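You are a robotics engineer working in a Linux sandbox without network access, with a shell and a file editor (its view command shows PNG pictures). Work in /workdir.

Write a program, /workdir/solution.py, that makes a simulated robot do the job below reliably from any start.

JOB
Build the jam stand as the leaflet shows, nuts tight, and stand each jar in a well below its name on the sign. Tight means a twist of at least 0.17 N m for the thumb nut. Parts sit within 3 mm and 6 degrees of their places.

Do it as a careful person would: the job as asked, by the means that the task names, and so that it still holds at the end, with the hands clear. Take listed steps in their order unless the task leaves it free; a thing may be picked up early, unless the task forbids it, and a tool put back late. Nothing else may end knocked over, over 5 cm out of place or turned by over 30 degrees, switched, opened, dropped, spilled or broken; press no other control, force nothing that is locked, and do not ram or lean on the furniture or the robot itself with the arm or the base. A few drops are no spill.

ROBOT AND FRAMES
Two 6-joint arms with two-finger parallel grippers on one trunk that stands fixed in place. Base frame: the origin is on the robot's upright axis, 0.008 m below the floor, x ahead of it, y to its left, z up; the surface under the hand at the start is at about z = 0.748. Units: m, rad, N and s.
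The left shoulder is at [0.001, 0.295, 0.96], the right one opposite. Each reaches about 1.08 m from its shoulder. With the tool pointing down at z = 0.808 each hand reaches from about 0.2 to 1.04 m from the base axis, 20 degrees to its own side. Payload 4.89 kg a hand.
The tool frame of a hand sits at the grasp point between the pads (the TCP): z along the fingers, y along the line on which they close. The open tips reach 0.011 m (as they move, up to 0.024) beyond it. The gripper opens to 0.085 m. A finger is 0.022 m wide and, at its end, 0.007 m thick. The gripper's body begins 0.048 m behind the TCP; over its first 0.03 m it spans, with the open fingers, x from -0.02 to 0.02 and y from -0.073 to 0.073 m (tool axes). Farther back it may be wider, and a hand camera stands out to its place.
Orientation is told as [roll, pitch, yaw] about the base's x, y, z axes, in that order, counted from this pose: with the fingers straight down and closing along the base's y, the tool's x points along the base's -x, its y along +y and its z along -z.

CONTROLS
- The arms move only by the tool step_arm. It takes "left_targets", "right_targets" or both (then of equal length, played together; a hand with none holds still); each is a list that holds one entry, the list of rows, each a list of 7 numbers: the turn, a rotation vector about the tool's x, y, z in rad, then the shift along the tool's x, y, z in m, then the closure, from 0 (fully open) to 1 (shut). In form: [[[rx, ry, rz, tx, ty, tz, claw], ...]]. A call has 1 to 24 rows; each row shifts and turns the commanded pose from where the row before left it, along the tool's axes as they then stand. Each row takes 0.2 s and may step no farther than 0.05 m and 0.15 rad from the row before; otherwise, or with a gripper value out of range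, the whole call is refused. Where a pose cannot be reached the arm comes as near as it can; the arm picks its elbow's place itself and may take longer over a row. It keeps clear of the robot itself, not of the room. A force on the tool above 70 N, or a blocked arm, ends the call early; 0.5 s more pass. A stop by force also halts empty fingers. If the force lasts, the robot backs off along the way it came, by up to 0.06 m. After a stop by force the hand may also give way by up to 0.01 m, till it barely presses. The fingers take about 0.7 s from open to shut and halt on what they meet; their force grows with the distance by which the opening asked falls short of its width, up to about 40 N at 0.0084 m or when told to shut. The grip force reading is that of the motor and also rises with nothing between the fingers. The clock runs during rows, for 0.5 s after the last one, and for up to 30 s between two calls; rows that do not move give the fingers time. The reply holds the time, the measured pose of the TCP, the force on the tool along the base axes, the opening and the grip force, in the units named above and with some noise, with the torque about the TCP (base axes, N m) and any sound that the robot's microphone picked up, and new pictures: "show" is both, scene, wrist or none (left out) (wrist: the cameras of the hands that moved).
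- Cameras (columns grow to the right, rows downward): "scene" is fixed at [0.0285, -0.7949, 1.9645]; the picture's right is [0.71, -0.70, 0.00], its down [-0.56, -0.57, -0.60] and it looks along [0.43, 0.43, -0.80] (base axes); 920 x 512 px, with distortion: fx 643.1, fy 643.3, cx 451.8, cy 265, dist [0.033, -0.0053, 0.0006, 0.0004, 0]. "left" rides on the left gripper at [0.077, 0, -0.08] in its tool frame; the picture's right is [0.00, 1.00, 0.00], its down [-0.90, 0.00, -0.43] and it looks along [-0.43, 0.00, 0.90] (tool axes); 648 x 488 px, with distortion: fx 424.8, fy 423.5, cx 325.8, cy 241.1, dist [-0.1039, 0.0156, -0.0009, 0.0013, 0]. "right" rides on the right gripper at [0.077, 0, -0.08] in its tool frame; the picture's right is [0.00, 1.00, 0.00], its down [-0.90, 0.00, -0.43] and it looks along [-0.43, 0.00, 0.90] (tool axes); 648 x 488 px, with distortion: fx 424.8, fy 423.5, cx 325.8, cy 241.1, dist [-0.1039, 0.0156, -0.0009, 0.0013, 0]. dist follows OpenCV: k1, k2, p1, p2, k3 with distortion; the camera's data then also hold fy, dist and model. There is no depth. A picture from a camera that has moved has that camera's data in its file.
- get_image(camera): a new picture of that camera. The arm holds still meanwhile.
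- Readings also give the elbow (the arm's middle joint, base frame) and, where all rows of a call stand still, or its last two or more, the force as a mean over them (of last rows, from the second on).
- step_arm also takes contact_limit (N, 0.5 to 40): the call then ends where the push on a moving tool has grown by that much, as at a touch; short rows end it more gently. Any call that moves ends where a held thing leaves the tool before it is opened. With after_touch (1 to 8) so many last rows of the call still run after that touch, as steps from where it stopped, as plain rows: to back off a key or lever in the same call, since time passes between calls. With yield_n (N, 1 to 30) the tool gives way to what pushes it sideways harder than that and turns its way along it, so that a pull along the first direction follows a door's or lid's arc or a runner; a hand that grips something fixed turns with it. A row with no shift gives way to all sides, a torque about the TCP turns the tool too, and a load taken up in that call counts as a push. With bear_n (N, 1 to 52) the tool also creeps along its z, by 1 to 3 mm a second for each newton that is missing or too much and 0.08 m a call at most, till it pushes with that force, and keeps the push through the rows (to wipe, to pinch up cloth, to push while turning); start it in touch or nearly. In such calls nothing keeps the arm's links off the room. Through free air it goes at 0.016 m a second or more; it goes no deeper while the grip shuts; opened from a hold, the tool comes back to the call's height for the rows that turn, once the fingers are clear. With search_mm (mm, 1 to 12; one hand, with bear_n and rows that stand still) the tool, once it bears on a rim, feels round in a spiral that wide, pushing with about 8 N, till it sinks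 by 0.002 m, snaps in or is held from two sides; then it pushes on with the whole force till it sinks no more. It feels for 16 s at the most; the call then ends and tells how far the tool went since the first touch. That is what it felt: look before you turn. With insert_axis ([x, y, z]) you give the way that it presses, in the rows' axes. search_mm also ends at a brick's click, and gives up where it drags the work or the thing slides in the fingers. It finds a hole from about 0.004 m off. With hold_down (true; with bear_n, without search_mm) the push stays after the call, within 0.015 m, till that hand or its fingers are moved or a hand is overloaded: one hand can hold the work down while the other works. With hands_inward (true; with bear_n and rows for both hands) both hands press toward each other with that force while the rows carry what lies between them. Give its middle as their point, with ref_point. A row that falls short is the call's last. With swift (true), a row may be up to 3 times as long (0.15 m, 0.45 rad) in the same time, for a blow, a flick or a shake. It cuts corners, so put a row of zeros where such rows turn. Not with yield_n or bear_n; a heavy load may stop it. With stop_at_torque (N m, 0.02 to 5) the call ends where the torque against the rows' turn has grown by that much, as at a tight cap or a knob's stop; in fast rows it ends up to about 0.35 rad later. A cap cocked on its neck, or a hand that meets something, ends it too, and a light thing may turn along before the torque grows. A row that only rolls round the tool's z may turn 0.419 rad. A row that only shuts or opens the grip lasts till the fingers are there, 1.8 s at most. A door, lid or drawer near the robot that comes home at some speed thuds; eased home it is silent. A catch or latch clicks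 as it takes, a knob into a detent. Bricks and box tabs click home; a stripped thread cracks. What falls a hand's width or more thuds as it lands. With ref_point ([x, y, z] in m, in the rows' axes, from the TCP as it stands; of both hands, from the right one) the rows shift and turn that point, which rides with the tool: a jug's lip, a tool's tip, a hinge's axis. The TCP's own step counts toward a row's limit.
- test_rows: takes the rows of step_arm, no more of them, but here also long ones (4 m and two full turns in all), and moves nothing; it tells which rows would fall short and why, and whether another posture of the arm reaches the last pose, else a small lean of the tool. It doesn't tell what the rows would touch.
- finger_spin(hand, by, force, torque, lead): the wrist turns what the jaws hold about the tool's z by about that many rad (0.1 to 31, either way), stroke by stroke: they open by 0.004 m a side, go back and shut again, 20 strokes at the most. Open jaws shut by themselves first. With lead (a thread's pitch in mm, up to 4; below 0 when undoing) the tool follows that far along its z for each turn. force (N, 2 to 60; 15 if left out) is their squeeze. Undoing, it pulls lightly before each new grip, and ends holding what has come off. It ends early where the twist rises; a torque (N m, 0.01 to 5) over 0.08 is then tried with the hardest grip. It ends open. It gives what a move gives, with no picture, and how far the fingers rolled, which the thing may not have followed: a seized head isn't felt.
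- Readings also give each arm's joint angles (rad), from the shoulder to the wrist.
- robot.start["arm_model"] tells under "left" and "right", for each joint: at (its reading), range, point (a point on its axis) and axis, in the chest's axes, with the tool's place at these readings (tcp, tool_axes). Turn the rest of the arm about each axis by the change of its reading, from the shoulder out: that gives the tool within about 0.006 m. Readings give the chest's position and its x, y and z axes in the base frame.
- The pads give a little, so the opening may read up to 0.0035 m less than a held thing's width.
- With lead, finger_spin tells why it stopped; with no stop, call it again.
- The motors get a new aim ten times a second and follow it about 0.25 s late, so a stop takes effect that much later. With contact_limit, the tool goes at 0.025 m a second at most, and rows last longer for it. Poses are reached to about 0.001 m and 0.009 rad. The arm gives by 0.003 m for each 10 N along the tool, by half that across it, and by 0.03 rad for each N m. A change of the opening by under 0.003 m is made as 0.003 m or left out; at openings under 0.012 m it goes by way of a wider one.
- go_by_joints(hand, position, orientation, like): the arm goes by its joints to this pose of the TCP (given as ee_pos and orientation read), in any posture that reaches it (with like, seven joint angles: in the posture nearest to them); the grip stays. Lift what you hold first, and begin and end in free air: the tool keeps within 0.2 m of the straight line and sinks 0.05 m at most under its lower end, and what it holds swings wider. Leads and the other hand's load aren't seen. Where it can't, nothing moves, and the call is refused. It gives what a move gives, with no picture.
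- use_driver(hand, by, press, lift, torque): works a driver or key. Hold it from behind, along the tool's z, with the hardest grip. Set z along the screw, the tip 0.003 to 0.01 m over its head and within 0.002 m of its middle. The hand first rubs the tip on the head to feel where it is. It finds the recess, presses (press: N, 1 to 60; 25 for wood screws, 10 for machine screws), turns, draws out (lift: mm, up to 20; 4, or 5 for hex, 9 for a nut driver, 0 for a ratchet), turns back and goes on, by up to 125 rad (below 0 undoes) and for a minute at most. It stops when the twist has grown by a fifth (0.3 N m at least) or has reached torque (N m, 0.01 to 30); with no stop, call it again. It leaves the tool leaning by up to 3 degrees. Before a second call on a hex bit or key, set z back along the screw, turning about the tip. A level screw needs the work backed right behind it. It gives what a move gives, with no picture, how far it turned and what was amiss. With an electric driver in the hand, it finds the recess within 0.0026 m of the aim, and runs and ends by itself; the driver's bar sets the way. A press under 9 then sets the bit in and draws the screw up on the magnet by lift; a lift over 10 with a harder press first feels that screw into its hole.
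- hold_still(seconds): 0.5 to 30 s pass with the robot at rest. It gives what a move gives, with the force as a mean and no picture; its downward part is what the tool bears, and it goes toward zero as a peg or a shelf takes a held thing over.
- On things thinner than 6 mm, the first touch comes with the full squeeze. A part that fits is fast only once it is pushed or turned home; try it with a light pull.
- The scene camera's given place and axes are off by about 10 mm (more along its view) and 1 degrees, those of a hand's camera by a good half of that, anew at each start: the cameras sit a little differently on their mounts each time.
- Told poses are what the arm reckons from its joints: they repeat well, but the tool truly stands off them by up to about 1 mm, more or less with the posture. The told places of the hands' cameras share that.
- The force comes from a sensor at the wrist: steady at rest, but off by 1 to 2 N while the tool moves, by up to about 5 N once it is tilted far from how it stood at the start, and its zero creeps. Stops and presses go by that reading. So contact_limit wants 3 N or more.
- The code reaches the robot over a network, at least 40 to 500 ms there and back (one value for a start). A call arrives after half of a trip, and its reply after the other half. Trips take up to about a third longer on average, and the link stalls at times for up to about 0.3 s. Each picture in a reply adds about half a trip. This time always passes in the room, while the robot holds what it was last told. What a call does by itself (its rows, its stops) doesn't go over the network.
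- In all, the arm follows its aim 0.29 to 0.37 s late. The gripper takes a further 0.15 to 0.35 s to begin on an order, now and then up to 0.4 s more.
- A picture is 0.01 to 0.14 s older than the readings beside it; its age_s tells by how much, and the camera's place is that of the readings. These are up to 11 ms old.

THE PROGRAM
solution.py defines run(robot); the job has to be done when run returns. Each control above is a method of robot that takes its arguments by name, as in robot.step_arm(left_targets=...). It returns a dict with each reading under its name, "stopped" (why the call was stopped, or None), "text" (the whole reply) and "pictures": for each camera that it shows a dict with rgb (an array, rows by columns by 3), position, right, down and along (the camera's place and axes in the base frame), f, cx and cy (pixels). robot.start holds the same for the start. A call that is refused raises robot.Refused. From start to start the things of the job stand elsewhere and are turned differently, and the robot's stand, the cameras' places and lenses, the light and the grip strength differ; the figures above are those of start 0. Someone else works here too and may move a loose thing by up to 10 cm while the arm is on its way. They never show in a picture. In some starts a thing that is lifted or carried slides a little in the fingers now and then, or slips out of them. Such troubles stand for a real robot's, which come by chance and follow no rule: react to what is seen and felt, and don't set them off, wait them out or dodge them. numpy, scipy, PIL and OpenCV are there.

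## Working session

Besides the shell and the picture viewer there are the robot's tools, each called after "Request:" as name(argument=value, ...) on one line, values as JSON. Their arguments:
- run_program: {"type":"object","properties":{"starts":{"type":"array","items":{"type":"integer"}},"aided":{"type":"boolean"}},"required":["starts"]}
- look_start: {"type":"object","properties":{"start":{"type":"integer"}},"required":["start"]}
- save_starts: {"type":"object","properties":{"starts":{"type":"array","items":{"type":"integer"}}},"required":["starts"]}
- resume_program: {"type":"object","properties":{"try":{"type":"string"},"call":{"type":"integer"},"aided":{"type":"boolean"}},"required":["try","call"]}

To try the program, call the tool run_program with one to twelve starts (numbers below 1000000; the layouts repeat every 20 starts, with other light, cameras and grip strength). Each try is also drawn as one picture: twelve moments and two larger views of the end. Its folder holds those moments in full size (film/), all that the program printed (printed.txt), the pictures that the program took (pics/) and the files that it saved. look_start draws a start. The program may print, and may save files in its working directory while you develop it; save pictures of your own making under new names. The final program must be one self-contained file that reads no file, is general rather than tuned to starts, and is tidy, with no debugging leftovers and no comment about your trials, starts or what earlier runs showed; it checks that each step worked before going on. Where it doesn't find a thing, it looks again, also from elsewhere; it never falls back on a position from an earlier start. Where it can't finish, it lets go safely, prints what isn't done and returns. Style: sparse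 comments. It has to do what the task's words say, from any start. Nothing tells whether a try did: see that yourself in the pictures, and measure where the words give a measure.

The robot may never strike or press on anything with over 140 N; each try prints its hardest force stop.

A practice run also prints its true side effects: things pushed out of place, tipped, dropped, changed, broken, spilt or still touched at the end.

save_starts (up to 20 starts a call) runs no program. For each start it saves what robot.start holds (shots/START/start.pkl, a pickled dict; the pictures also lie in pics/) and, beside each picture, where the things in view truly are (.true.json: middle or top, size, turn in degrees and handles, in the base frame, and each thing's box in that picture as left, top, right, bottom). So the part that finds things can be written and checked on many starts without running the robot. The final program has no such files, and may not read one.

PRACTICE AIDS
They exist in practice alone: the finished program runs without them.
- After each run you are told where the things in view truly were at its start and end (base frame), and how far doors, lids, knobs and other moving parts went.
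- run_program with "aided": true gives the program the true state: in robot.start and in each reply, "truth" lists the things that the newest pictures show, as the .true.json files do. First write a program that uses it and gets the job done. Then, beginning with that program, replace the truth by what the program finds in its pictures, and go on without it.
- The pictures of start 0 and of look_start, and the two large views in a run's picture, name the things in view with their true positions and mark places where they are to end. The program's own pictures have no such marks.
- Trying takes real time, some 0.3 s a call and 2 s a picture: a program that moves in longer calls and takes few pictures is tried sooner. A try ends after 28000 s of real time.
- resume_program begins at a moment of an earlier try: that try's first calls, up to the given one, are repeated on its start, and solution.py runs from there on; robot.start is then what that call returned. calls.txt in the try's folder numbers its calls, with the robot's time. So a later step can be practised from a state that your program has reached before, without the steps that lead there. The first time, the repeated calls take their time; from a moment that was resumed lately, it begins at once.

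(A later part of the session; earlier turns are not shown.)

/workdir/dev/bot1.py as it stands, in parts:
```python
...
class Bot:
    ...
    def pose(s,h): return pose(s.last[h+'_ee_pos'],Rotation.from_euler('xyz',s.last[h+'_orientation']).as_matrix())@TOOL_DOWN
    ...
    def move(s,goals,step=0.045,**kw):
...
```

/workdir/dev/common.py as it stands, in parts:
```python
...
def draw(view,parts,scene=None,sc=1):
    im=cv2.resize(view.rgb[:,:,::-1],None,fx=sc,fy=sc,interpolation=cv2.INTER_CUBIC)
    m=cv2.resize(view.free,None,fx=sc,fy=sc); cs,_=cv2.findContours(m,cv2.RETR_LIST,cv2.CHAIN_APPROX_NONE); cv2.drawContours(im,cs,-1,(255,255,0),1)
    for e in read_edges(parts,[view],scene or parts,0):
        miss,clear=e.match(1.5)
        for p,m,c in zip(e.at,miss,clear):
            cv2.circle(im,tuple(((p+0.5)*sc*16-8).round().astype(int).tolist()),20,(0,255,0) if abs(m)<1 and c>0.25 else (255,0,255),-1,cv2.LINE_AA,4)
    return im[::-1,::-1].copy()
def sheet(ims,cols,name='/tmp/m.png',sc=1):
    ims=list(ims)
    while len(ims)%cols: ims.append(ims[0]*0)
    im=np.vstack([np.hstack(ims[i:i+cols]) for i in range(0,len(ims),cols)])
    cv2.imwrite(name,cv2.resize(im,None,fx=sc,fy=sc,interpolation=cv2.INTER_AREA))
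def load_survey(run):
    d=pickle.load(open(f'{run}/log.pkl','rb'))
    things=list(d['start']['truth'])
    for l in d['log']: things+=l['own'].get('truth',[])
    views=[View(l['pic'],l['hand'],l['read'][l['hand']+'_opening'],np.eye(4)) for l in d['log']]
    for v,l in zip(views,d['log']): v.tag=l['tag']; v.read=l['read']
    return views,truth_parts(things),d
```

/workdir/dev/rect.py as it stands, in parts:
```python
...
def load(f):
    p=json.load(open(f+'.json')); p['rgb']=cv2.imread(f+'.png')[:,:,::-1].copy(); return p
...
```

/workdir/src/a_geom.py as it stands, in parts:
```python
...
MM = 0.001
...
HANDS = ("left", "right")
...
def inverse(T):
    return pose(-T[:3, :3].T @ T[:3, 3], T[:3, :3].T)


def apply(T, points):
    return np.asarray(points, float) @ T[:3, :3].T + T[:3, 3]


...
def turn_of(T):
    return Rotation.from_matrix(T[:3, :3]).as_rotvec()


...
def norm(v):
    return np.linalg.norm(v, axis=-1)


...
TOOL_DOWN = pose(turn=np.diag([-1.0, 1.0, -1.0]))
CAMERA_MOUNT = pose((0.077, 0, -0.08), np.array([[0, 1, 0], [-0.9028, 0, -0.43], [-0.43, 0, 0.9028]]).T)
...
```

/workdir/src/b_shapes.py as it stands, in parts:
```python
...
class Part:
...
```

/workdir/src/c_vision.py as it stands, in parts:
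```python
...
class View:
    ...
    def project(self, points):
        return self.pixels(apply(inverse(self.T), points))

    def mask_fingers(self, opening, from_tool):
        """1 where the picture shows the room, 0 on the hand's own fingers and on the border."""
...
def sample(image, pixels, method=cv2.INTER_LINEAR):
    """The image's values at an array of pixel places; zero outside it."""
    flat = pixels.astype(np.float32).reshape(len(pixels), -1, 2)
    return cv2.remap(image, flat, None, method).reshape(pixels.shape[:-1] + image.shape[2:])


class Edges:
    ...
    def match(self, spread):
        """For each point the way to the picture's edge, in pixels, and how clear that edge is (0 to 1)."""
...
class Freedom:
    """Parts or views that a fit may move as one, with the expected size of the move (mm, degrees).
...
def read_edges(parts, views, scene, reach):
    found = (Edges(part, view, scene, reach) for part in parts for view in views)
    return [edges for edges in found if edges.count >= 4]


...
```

Request:
run_program(starts=[4], aided=true)

```text
start 4: the program ran to its end; ended at 164 s after 87 calls; force stops 0; side effects: none; picture: runs/006_start4/film.png
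truly, at the start (base frame, m): stand plinth middle [0.837, 0.158, 0.752], turned 80.0 degrees; stepped cheek middle [0.81, -0.155, 0.815], turned -75.0 degrees; stepped cheek middle [0.797, -0.103, 0.815], turned -75.0 degrees; cross rail middle [0.625, 0.138, 0.76], turned -84.0 degrees; jam sign middle [0.665, 0.143, 0.79], turned -84.0 degrees; jar shelf middle [0.783, 0.387, 0.749], turned 7.0 degrees; jar shelf middle [0.812, 0.629, 0.749], turned -109.0 degrees; gooseberry jar middle [0.678, -0.053, 0.766], turned -88.0 degrees; apricot jar middle [0.783, -0.364, 0.766], turned 38.0 degrees; strawberry jar middle [0.655, -0.27, 0.766], turned 122.0 degrees; blackberry jar middle [0.598, 0.025, 0.766], turned -88.0 degrees; blackberry jar middle [0.607, -0.134, 0.766], turned 42.0 degrees; strawberry jar middle [1.037, -0.051, 0.766], turned 107.0 degrees; apricot jar middle [0.799, -0.273, 0.766], turned -137.0 degrees; gooseberry jar middle [0.951, -0.256, 0.766], turned 169.0 degrees; thumb nut middle [0.657, 0.582, 0.75], turned -65.0 degrees
truly, at the end (base frame, m): stand plinth middle [0.835, 0.149, 0.752], turned 80.0 degrees; stepped cheek middle [0.81, -0.155, 0.815], turned -75.0 degrees; stepped cheek middle [0.797, -0.103, 0.815], turned -75.0 degrees; cross rail middle [0.625, 0.138, 0.76], turned -84.0 degrees; jam sign middle [0.665, 0.143, 0.79], turned -84.0 degrees; jar shelf middle [0.783, 0.387, 0.749], turned 7.0 degrees; jar shelf middle [0.812, 0.629, 0.749], turned -109.0 degrees; apricot jar middle [0.783, -0.364, 0.766], turned 38.0 degrees; strawberry jar middle [0.685, -0.33, 0.766], turned 129.0 degrees; blackberry jar middle [0.598, 0.025, 0.766], turned -88.0 degrees; blackberry jar middle [0.607, -0.134, 0.766], turned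 42.0 degrees; apricot jar middle [0.799, -0.273, 0.766], turned -137.0 degrees; gooseberry jar middle [0.951, -0.256, 0.766], turned 169.0 degrees; thumb nut middle [0.657, 0.582, 0.75], turned -65.0 degrees; thumb nut middle [0.578, 0.508, 0.75], turned -141.0 degrees; thumb nut middle [0.579, 0.656, 0.75], turned 37.0 degrees
lies on the row's line, as far along as the tool got
    [0.8298, 0.1999, 0.773] [0.4, 0.8, -0.3]
0.3 0.0591 [0.8298, 0.2, 0.7811] [-0.6, 0.0, 1.1] stopped in row 11 (left hand): the force on the tool changed by as much as was asked; the commanded pose now lies on the row's line, as far along as the tool got
    [0.8298, 0.2, 0.7812] [-0.5, 0.0, 0.7]
0.5 0.0423 [0.83, 0.2, 0.7841] [0.2, 0.2, 0.6] stopped in row 10 (left hand): the force on the tool changed by as much as was asked; the commanded pose now lies on the row's line, as far along as the tool got
    [0.83, 0.2, 0.7841] [0.0, 0.7, -0.1]
0.7 0.0255 [0.8298, 0.1999, 0.7861] [-0.1, 0.1, 0.8] stopped in row 8 (left hand): the force on the tool changed by as much as was asked; the commanded pose now lies on the row's line, as far along as the tool got
    [0.8298, 0.1999, 0.7861] [0.2, 0.5, 0.3]
1.0 0.0 [0.8306, 0.2003, 0.7861] [0.2, 0.4, 0.5] stopped in row 8 (left hand): the force on the tool changed by as much as was asked; the commanded pose now lies on the row's line, as far along as the tool got
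    [0.8305, 0.2003, 0.7861] [-0.1, 0.4, 0.1]
time: 161.7
left_ee_pos: [0.8652, 0.3198, 0.7748]
left_orientation: [0.002, 0.005, -0.166]
left_contact_force: [1.8, 6.1, 1.1]
left_moment: [0.0, 0.02, 0.03]
left_opening: 0.0
left_grip_force: 18.9
left_joint angles: [-0.04, 0.981, 0.0, 1.065, 2.04, 1.574, -0.206]
left_elbow: [0.4128, 0.4267, 1.1972]
right_ee_pos: [0.4501, -0.5998, 1.0996]
right_orientation: [0.0, 0.002, -0.001]
right_contact_force: [0.8, -0.6, 0.0]
right_moment: [0.08, 0.13, -0.03]
right_opening: 0.0852
right_grip_force: 0.0
right_joint angles: [-0.749, -0.194, 0.0, 1.854, 1.66, 1.573, -0.747]
right_elbow: [0.0051, -0.3592, 1.377]
left joints allow a turn about the tool's z of: [2.793, -3.142]
chest position: [0.0001, 0.0002, 0.96]
chest axes: [[1.0, 0.0, 0.0], [0.0, 1.0, -0.0001], [0.0, 0.0001, 1.0]]
time: 163.7
left_ee_pos: [0.8664, 0.3275, 0.8732]
left_orientation: [0.0, 0.005, -0.178]
left_contact_force: [0.0, 0.3, -0.3]
left_moment: [-0.03, -0.02, 0.0]
left_opening: 0.0
left_grip_force: 19.7
l , -0.001]
right_contact_force: [0.3, -0.5, 0.1]
right_moment: [0.07, 0.06, -0.03]
right_opening: 0.0852
right_grip_force: 0.1
right_joint angles: [-0.749, -0.194, 0.0, 1.854, 1.66, 1.573, -0.747]
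right_elbow: [0.0051, -0.3592, 1.377]
left joints allow a turn about the tool's z of: [2.793, -3.142]
chest position: [0.0001, 0.0001, 0.96]
chest axes: [[1.0, 0.0, 0.0], [0.0, 1.0, 0.0], [0.0, 0.0, 1.0]]
```

```bash
cd /workdir; head -12 runs/006_start4/printed.txt | cut -c1-200; cat > dev/t2.py <<'E'
exec(open('dev/common.py').read())
v5,parts,_=load_survey('runs/005_start4')
Ts,ps=pickle.load(open('runs/005_start4/cal.pkl','rb'))
parts=[Part(k,T) for k,T in ps]
for v,T in zip(v5,Ts): v.T=T
corr={h:inverse(v.told)@v.T for h in HANDS for v in v5 if v.hand==h}
views,_,d=load_survey('runs/006_start4')
for v in views:
    v.T=v.told@corr[v.hand]; v.free=v.mask_fingers(v.read[v.hand+'_opening'],inverse(CAMERA_MOUNT@corr[v.hand]))
for p in parts:
    if p.kind in JAMS: p.T[2,3]=0.742
fit(parts,views,[Freedom([v],0.5,0.03) for v in views],parts,(0.7,0.3))
if __name__=='__main__':
    sheet([draw(views[i],parts,sc=1.5)[100:680,170:810] for i in (0,1,3,6,8,10,12,14,15)],3)
E
python3 dev/t2.py
```

```text
0 0.0852 [0.8298, 0.1999, 0.773] [0.1, 0.4, 0.9] stopped in row 22 (left hand): the force on the tool changed by as much as was asked; the commanded pose now lies on the row's line, as far along as th
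    [0.8298, 0.1999, 0.773] [0.4, 0.8, -0.3]
0.3 0.0591 [0.8298, 0.2, 0.7811] [-0.6, 0.0, 1.1] stopped in row 11 (left hand): the force on the tool changed by as much as was asked; the commanded pose now lies on the row's line, as far along as t
    [0.8298, 0.2, 0.7812] [-0.5, 0.0, 0.7]
0.5 0.0423 [0.83, 0.2, 0.7841] [0.2, 0.2, 0.6] stopped in row 10 (left hand): the force on the tool changed by as much as was asked; the commanded pose now lies on the row's line, as far along as the 
    [0.83, 0.2, 0.7841] [0.0, 0.7, -0.1]
0.7 0.0255 [0.8298, 0.1999, 0.7861] [-0.1, 0.1, 0.8] stopped in row 8 (left hand): the force on the tool changed by as much as was asked; the commanded pose now lies on the row's line, as far along as
    [0.8298, 0.1999, 0.7861] [0.2, 0.5, 0.3]
1.0 0.0 [0.8306, 0.2003, 0.7861] [0.2, 0.4, 0.5] stopped in row 8 (left hand): the force on the tool changed by as much as was asked; the commanded pose now lies on the row's line, as far along as the
    [0.8305, 0.2003, 0.7861] [-0.1, 0.4, 0.1]
time: 161.7
left_ee_pos: [0.8652, 0.3198, 0.7748]
```

View /tmp/m.png

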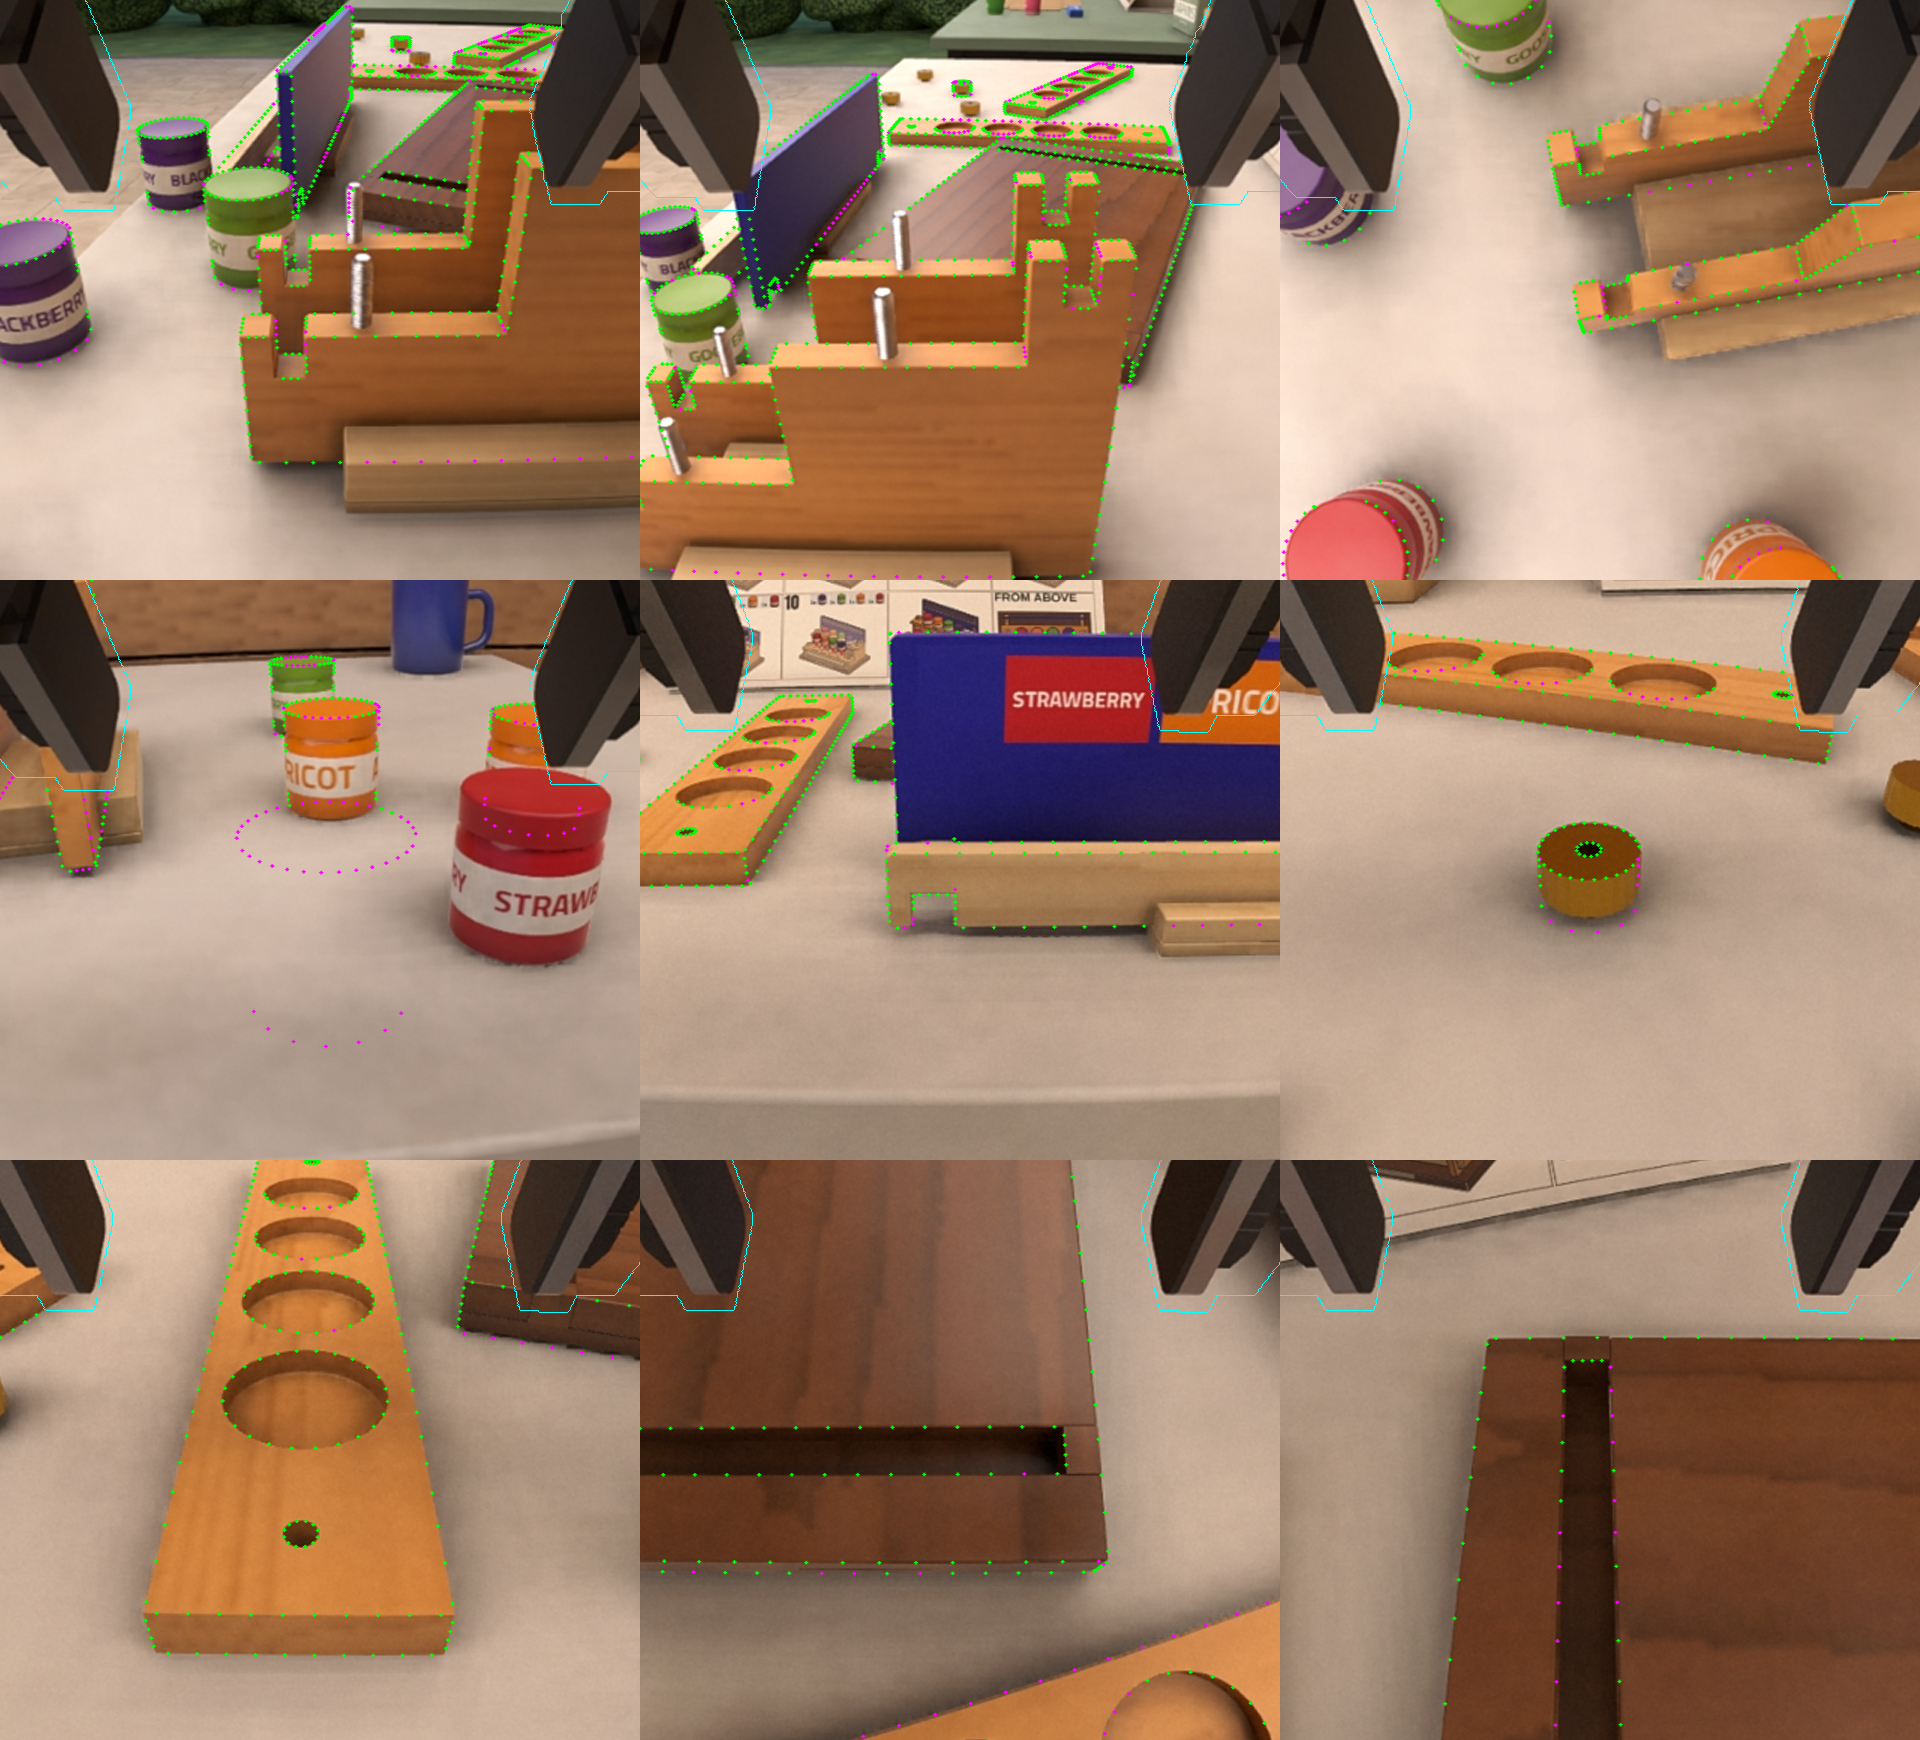

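```bash
cd /workdir; cat > dev/t3.py <<'E'
__name__='x'
exec(open('dev/t2.py').read())
views=views[:16]+[v for v in v5 if v.tag=='close']
parts=[p for p in parts if not (p.kind=='strawberry' and p.T[0,3]<0.7)]
fit(parts,views,[Freedom([v],0.3,0.03) for v in views]+[Freedom([p],(1,1,0.01 if p.kind in JAMS else 0.3),(.01,.01,1)) for p in parts],parts,(0.3,0.3))
def groups(sh):
    r=sh.rims; g=[0]
    for i in range(1,len(r)):
        same_line=np.allclose(r[i,3:],r[i-1,3:]) and norm(np.cross(r[i,:3]-r[i-1,:3],r[i,3:6]))<1e-9
        same_circ=np.allclose(r[i,[2,6,7,8,12,13]],r[i-1,[2,6,7,8,12,13]]) and 0.5<r[i,3:6]@r[i-1,3:6]<0.9999 and norm(r[i,:3]-r[i-1,:3])<0.012
        g.append(g[-1]+(not(same_line or same_circ)))
    return np.array(g)
for kind in ['plinth','cheek','rail','sign','shelf','nut','gooseberry','blackberry']:
    sh=SHAPES[kind]; g=groups(sh); A={}
    for e in read_edges([p for p in parts if p.kind==kind],views,parts,0.002):
        if np.median(norm(e.slope))<1200: continue
        miss,clear=e.match(2); sl=e.slope@e.part.T[:3,:3]
        for i,m,c,s in zip(e.index,miss,clear,sl):
            if i>=0 and c>0.3: A.setdefault(g[i],[]).append([s@sh.rims[i,6:9]*MM,s@sh.rims[i,9:12]*MM,s[0]*MM,m])
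    print(kind)
    out=[]
    for k,a in sorted(A.items()):
        a=np.array(a); r=sh.rims[g==k]; circ=not np.allclose(r[0,3:6],r[-1,3:6])
        X=a[:,:3 if circ else 2]; w=np.ones(len(a))
        for it in range(8):
            H=X.T@(X*w[:,None])+0.3*np.eye(X.shape[1]); x=np.linalg.solve(H,X.T@(w*a[:,3])); w=1/(1+((X@x-a[:,3])/0.6)**2)**2
        sd=np.sqrt(np.diag(np.linalg.inv(H)))*0.5; c=r[:,:3].mean(0)/MM
        if circ: out.append('circ x%.1f z%.1f r%.2f'%(c[0]+x[2],c[2]+x[0]*r[0,8],norm(r[0,:2]/MM+x[1]*r[0,9:11]-c[:2])))
        else:
            s=''
            for j,f in enumerate((r[0,6:9],r[0,9:12])):
                ax=abs(f).argmax(); s+='xyz'[ax]+'%.0f'%c[ax]+('>%.1f '%(c[ax]+x[j]*f[ax]) if sd[j]<0.2 else ' ')
            if '>' in s: out.append(s)
    print(' | '.join(out))
# rectified side views of studs / notches
def rect(v,T,O,U,V,ur,vr,res=0.1):
    us=np.arange(ur[0],ur[1],res); vs=np.arange(vr[1],vr[0],-res)
    g=apply(T,(np.array(O)+us[None,:,None]*np.array(U)+vs[:,None,None]*np.array(V))*MM)
    im=sample(v.rgb,v.project(g),cv2.INTER_CUBIC)[:,:,::-1].copy()
    for u in np.arange(np.ceil(ur[0]/5),ur[1]/5)*5:
        x=int(round((u-ur[0])/res)); im[::6,x]=255; cv2.putText(im,'%d'%u,(x+1,10),0,0.35,(0,255,255))
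    for w in np.arange(np.ceil(vr[0]/5),vr[1]/5)*5:
        y=min(len(vs)-1,int(round((vr[1]-w)/res))); im[y,::6]=255; cv2.putText(im,'%d'%w,(1,y-1),0,0.35,(0,255,255))
    return im
ch=[p for p in parts if p.kind=='cheek'][0]; nut=[p for p in parts if p.kind=='nut'][0]; sh=[p for p in parts if p.kind=='shelf'][0]; pl=parts[0]
X,Y,Z=np.eye(3)
ims=[rect(views[0],ch.T,(0,0,0),X,Z,(-80,-35),(42,82)),rect(views[1],ch.T,(0,0,0),X,Z,(0,45),(92,132)),
 rect(views[10],pose(nut.T[:3,3]),(-12.3,0,0),-Y,Z,(-22.5,22.5),(-8,32)),rect(views[12],sh.T,(-81+22,0,0),-Y,Z,(-22.5,22.5),(-15,25)),
 cv2.convertScaleAbs(rect(views[15],pl.T,(-90.7,-130,0),Y,Z,(-22.5,22.5),(-5,35)),alpha=4),rect(views[0],ch.T,(0,-23,0),X,Z,(-80,-35),(-15,25))]
sheet(ims,3)
E
python3 dev/t3.py
```

```text
plinth
y160>159.4 z0>1.5  | y-160>-160.1 z0  | y160>159.6 x100>100.0  | y-160>-160.1 x100>99.9  | z0>0.7 x100>99.9  | y160>159.9 z20>20.0  | y-160>-160.0 z20>19.9  | x100>100.1 z20>19.8  | y160>159.7 x-100>-100.1  | z20>19.7 x-100>-100.2  | z20>19.8 y-137>-136.9  | z20>20.3 y-123>-123.3  | z20 x91>90.5  | z20>19.9 y123>123.3  | z20 x-91>-90.5  | z20>20.3 y137>136.9  | z20 x91>90.5 
cheek
y6>6.0 z0  | y-6>-6.1 z0>0.6  | x-90>-90.1 z0>1.0  | y6>5.8 x90>89.9  | y-6>-5.9 x90>89.8  | y6>6.1 z135>135.0  | y-6>-5.9 z135>135.0  | x90>89.9 z135>135.2  | y6>5.9 x81>80.8  | y-6>-5.9 x81>80.9  | z135>134.4 x81>80.4  | y6>5.7 z120>120.2  | y-6>-5.9 z120>119.9  | x81>80.5 z120  | y6>5.8 x71>71.5  | y-6>-5.9 x71>71.2  | y6>6.0 z135>135.1  | y-6>-5.8 z135>135.1  | x71>70.8 z135>135.3  | y6>5.8 x62>62.1  | y-6>-5.9 x62>62.1  | z135>135.1 x62>61.7  | y6>6.0 z100>100.0  | y-6>-5.9 z100>100.1  | x62>62.3 z100>100.6  | y6>5.8 x-14>-14.0  | y-6>-5.8 x-14>-13.9  | z100>99.8 x-14>-14.1  | y6>6.0 z50>49.9  | y-6>-5.9 z50>49.9  | x-14>-13.9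 z50>50.5  | y6>5.8 x-71>-71.5  | y-6>-5.7 x-71>-71.4  | z50>49.2 x-71>-71.6  | y6>5.9 z35>35.0  | y-6>-6.0 z35>35.0  | x-71>-71.6 z35  | y6>5.6 x-81>-80.8  | y-6>-6.0 x-81>-81.0  | y6>5.9 z50>50.1  | y-6>-5.9 z50>50.1  | x-81>-81.4 z50>50.1  | y6>5.7 x-90>-90.0  | y-6>-5.7 x-90>-90.1  | z50>49.7 x-90>-90.1 
rail
y-4>-3.8 z0  | y4>4.1 x-137  | y-4>-4.1 x-137  | y-4>-3.6 z12  | y4>4.3 z0>2.1  | y-4>-3.2 z0  | y-4>-4.9 x123>123.3  | z0 x123>123.6  | y4>3.6 z12>11.9  | y-4>-3.9 x137>136.8  | y-4>-3.9 z0  | y4>3.7 x144>144.1  | y-4>-3.8 x144>144.0  | y4>3.9 z26>25.8  | y-4>-3.9 z26>26.1  | x144>144.0 z26  | y4>3.8 x-144>-144.0  | y-4>-3.9 x-144  | z26 x-144>-143.5 
sign
y4>2.9 x-137  | y-4>-3.6 x-137>-136.9  | z0 x-137>-137.1  | y-4>-4.0 z12  | y4>4.2 x-123  | y4>4.1 z0  | y-4>-3.9 z0  | y-4>-3.3 x123>123.6  | y-4>-3.9 z12  | y4 x137>136.9  | y-4>-3.9 x137>137.0  | y-4>-3.9 z0  | y4>3.7 x144>144.1  | y-4>-4.1 x144>143.9  | z0 x144>143.8  | y4>3.8 z85>84.6  | y-4>-3.9 z85>85.1  | x144>144.7 z85  | y4>3.8 x-144>-143.9  | y-4>-3.8 x-144>-144.1  | z85 x-144>-143.6 
shelf
y29>27.5 z0>-0.9  | y-29>-28.5 z0>-0.6  | x-150>-150.0 z0>0.0  | y29>29.1 x150>149.7  | y-29>-29.0 x150>150.0  | z0>-0.1 x150>149.9  | y29>29.0 z14>13.9  | y-29>-29.0 z14>14.0  | x150>150.1 z14>14.0  | y29>29.0 x-150  | y-29>-29.0 x-150>-150.0  | z14>14.0 x-150>-150.0  | circ x81.0 z14.0 r22.14 | circ x27.0 z14.0 r22.14 | circ x-27.0 z14.0 r22.15 | circ x-81.0 z14.0 r22.16 | circ x-130.0 z14.1 r3.55 | circ x130.0 z14.0 r3.46
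nut
circ x0.0 z16.0 r12.43 | circ x0.0 z16.0 r3.24 | circ x0.2 z0.1 r11.71
gooseberry
circ x0.0 z47.7 r20.95 | circ x-0.0 z1.0 r21.02
blackberry
circ x0.2 z47.7 r20.55 | circ x0.1 z1.1 r21.11
```

View /tmp/m.png

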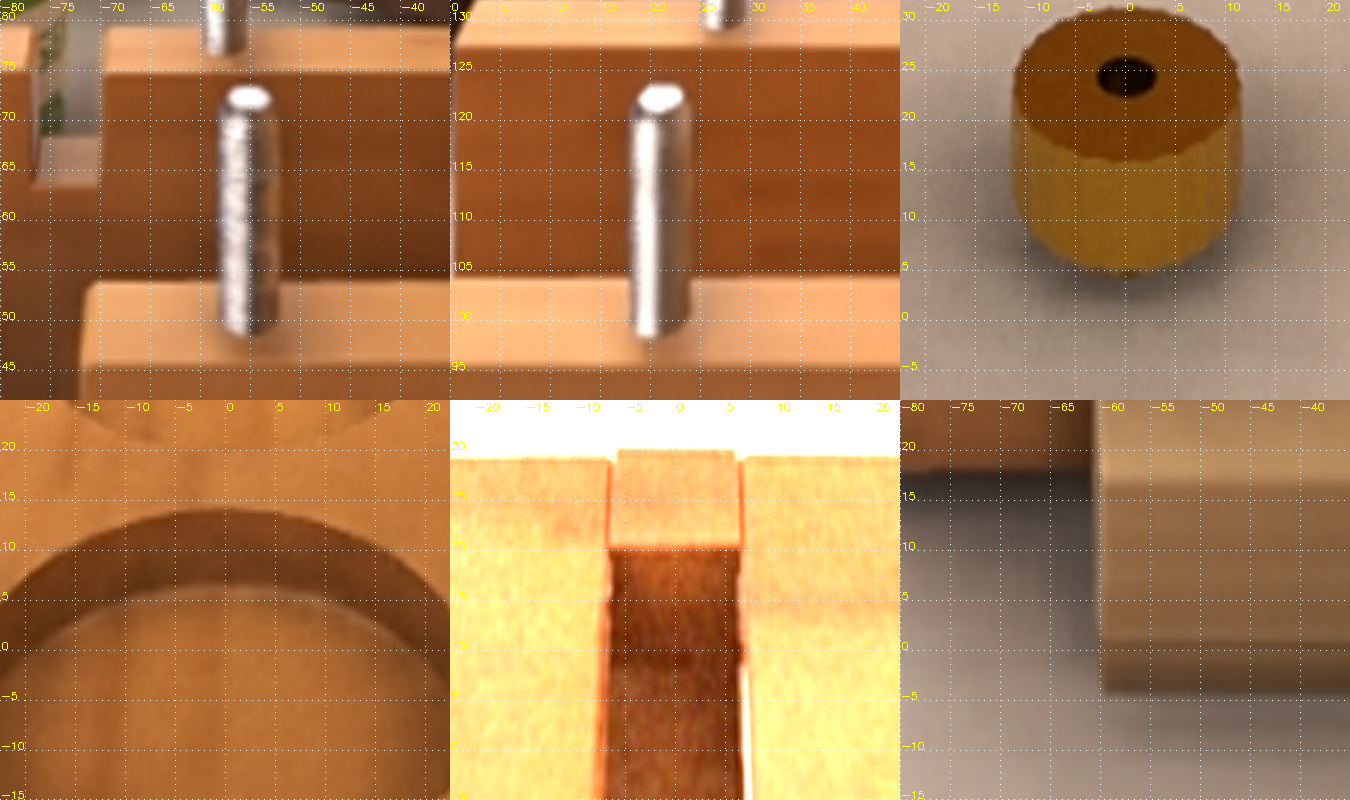

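```bash
cd /workdir; cat src/a_geom.py dev/bot1.py > solution.py; cat >> solution.py <<'E'
def run(robot):
    b=Bot(robot); h='left'; f=open('log.txt','w')
    T0=pose((0.75,0.3,0.95),(0,0,0.6))@TOOL_DOWN
    b.move({h:T0})
    def go(Ts,**kw):
        rows=[]
        for T in Ts:
            D=inverse(b.cmd[h])@T; b.cmd[h]=T; rows.append([*map(float,turn_of(D)),*map(float,D[:3,3]),0])
        b.last=robot.step_arm(left_targets=[rows+[[0]*7]],**kw)
        P=b.pose(h); return np.r_[(P[:3,3]-T0[:3,3])*1000,turn_of(P@inverse(T0))*1000]
    def at(p,r=(0,0,0)): return pose(T0[:3,3]+np.array(p)*MM,pose(turn=np.array(r)*MM)[:3,:3]@T0[:3,:3])
    def pr(tag,v): print(tag,' '.join('%.1f'%x for x in v[:3]),'|',' '.join('%.0f'%x for x in v[3:]),file=f)
    for i in range(16): pr('ramp x %.1f y %.1f yaw %.1f:'%(0.3*i,0.1*i,1.5*i),go([at((0.3*i,0.1*i,0),(0,0,1.5*i))]))
    for i in range(10): pr('kick x %.1f y %.1f yaw %.1f:'%(0.2*i,0.1*i,1.5*i),go([at((0.2*i+1.4,0.1*i+1.4,1.4),(0,0,1.5*i+13))]*2+[at((0.2*i,0.1*i,0),(0,0,1.5*i))]))
    for i in range(10): pr('big x %.1f y %.1f yaw %.1f:'%(0.2*i,0.1*i,1.5*i),go([at((0.2*i,0.1*i,10),(0,0,1.5*i+40))]*2+[at((0.2*i,0.1*i,0),(0,0,1.5*i))]))
    for i in range(8): pr('lim x %.1f y %.1f yaw %.1f:'%(0.2*i,0.1*i,1.5*i),go([at((0.2*i,0.1*i,4),(0,0,1.5*i))]*2+[at((0.2*i,0.1*i,0),(0,0,1.5*i))],contact_limit=10))
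    f.close()
E
```

```text
(no output)
```

Request:
run_program(starts=[1], aided=true)

```text
start 1: the program ran to its end; ended at 74 s after 45 calls; force stops 0; side effects: none; picture: runs/007_start1/film.png
truly, at the start (base frame, m): stand plinth middle [0.822, -0.193, 0.76], turned -105.0 degrees; stepped cheek middle [0.792, -0.49, 0.822], turned -84.0 degrees; stepped cheek middle [0.786, -0.437, 0.822], turned -84.0 degrees; cross rail middle [0.597, -0.135, 0.768], turned -108.0 degrees; jam sign middle [0.635, -0.147, 0.797], turned -108.0 degrees; jar shelf middle [0.794, 0.058, 0.757], turned -8.0 degrees; jar shelf middle [0.806, 0.143, 0.757], turned -6.0 degrees; gooseberry jar middle [0.564, -0.405, 0.774], turned -100.0 degrees; apricot jar middle [0.575, -0.615, 0.774], turned 117.0 degrees; strawberry jar middle [0.554, -0.533, 0.774], turned 30.0 degrees; blackberry jar middle [0.638, -0.339, 0.774], turned -10.0 degrees; blackberry jar middle [0.644, -0.452, 0.774], turned -79.0 degrees; strawberry jar middle [0.734, -0.695, 0.774], turned 51.0 degrees; apricot jar middle [0.732, -0.608, 0.774], turned -6.0 degrees; gooseberry jar middle [0.967, -0.585, 0.774], turned 41.0 degrees; thumb nut middle [0.607, 0.082, 0.758], turned -130.0 degrees
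truly, at the end (base frame, m): stand plinth middle [0.822, -0.193, 0.76], turned -105.0 degrees; stepped cheek middle [0.792, -0.49, 0.822], turned -84.0 degrees; stepped cheek middle [0.786, -0.437, 0.822], turned -84.0 degrees; cross rail middle [0.597, -0.135, 0.768], turned -108.0 degrees; jam sign middle [0.635, -0.147, 0.797], turned -108.0 degrees; jar shelf middle [0.794, 0.058, 0.757], turned -8.0 degrees; jar shelf middle [0.806, 0.143, 0.757], turned -6.0 degrees; gooseberry jar middle [0.564, -0.405, 0.774], turned -100.0 degrees; apricot jar middle [0.575, -0.615, 0.774], turned 117.0 degrees; strawberry jar middle [0.554, -0.533, 0.774], turned 30.0 degrees; blackberry jar middle [0.638, -0.339, 0.774], turned -10.0 degrees; blackberry jar middle [0.644, -0.452, 0.774], turned -79.0 degrees; strawberry jar middle [0.734, -0.695, 0.774], turned 51.0 degrees; apricot jar middle [0.732, -0.608, 0.774], turned -6.0 degrees; gooseberry jar middle [0.967, -0.585, 0.774], turned 41.0 degrees; thumb nut middle [0.607, 0.082, 0.758], turned -130.0 degrees
```

```bash
cd /workdir; cat runs/007_start1/log.txt
```

```text
ramp x 0.0 y 0.0 yaw 0.0: -0.1 -0.3 0.5 | -3 1 -3
ramp x 0.3 y 0.1 yaw 1.5: -0.1 -0.3 0.5 | -3 1 -3
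ramp x 0.6 y 0.2 yaw 3.0: 0.8 0.2 0.4 | -3 1 -3
ramp x 0.9 y 0.3 yaw 4.5: 0.8 0.2 0.4 | -3 1 6
ramp x 1.2 y 0.4 yaw 6.0: 0.8 0.2 0.4 | -3 1 6
ramp x 1.5 y 0.5 yaw 7.5: 1.3 -0.5 0.3 | -3 1 6
ramp x 1.8 y 0.6 yaw 9.0: 2.3 0.2 0.5 | -3 1 6
ramp x 2.1 y 0.7 yaw 10.5: 2.3 0.2 0.5 | -3 1 6
ramp x 2.4 y 0.8 yaw 12.0: 2.3 0.2 0.5 | -3 1 14
ramp x 2.7 y 0.9 yaw 13.5: 3.0 0.6 0.4 | -3 1 14
ramp x 3.0 y 1.0 yaw 15.0: 3.0 0.6 0.4 | -3 1 14
ramp x 3.3 y 1.1 yaw 16.5: 3.0 0.6 0.4 | -3 1 14
ramp x 3.6 y 1.2 yaw 18.0: 3.6 1.2 0.7 | -3 1 14
ramp x 3.9 y 1.3 yaw 19.5: 3.6 1.2 0.6 | -3 1 14
ramp x 4.2 y 1.4 yaw 21.0: 4.2 0.4 0.5 | -3 0 23
ramp x 4.5 y 1.5 yaw 22.5: 4.2 0.5 0.5 | -3 0 23
kick x 0.0 y 0.0 yaw 0.0: -0.3 -0.4 0.1 | -3 1 4
kick x 0.2 y 0.1 yaw 1.5: -0.2 -0.5 0.3 | -3 1 4
kick x 0.4 y 0.2 yaw 3.0: 0.1 -0.2 0.5 | -3 1 4
kick x 0.6 y 0.3 yaw 4.5: 0.7 -0.1 0.3 | -3 1 2
kick x 0.8 y 0.4 yaw 6.0: 0.7 -0.1 0.2 | -2 -1 7
kick x 1.0 y 0.5 yaw 7.5: 1.0 0.2 0.4 | -2 -1 7
kick x 1.2 y 0.6 yaw 9.0: 0.9 0.1 0.2 | -2 -1 11
kick x 1.4 y 0.7 yaw 10.5: 1.2 0.1 0.9 | -3 -2 11
kick x 1.6 y 0.8 yaw 12.0: 1.1 -0.1 0.0 | -3 -2 9
kick x 1.8 y 0.9 yaw 13.5: 1.6 0.1 0.5 | 2 1 13
big x 0.0 y 0.0 yaw 0.0: -0.7 -0.9 -0.2 | 3 -1 4
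big x 0.2 y 0.1 yaw 1.5: 0.1 -0.4 0.4 | 1 -2 -0
big x 0.4 y 0.2 yaw 3.0: 0.0 -0.5 0.4 | 1 -2 4
big x 0.6 y 0.3 yaw 4.5: 0.3 -0.4 -0.1 | 1 -2 7
big x 0.8 y 0.4 yaw 6.0: 0.3 -0.4 -0.1 | 1 -1 11
big x 1.0 y 0.5 yaw 7.5: 1.1 -0.1 0.2 | 2 -3 9
big x 1.2 y 0.6 yaw 9.0: 0.9 -0.2 0.3 | -2 -1 11
big x 1.4 y 0.7 yaw 10.5: 0.9 -0.2 0.3 | -2 -0 14
big x 1.6 y 0.8 yaw 12.0: 0.9 -0.3 0.3 | -2 -1 14
big x 1.8 y 0.9 yaw 13.5: 1.7 0.6 0.4 | -2 -1 14
lim x 0.0 y 0.0 yaw 0.0: -0.5 -0.1 0.4 | -2 -1 6
lim x 0.2 y 0.1 yaw 1.5: -0.5 -0.2 0.5 | -2 -1 6
lim x 0.4 y 0.2 yaw 3.0: -0.4 -0.2 0.5 | -2 -1 6
lim x 0.6 y 0.3 yaw 4.5: -0.4 -0.3 0.5 | -2 -1 6
lim x 0.8 y 0.4 yaw 6.0: 0.6 0.1 0.2 | -2 -1 6
lim x 1.0 y 0.5 yaw 7.5: 0.6 0.0 0.3 | -2 -1 6
lim x 1.2 y 0.6 yaw 9.0: 0.8 0.0 0.3 | -2 -1 6
lim x 1.4 y 0.7 yaw 10.5: 0.8 0.0 0.3 | -1 -1 15
```

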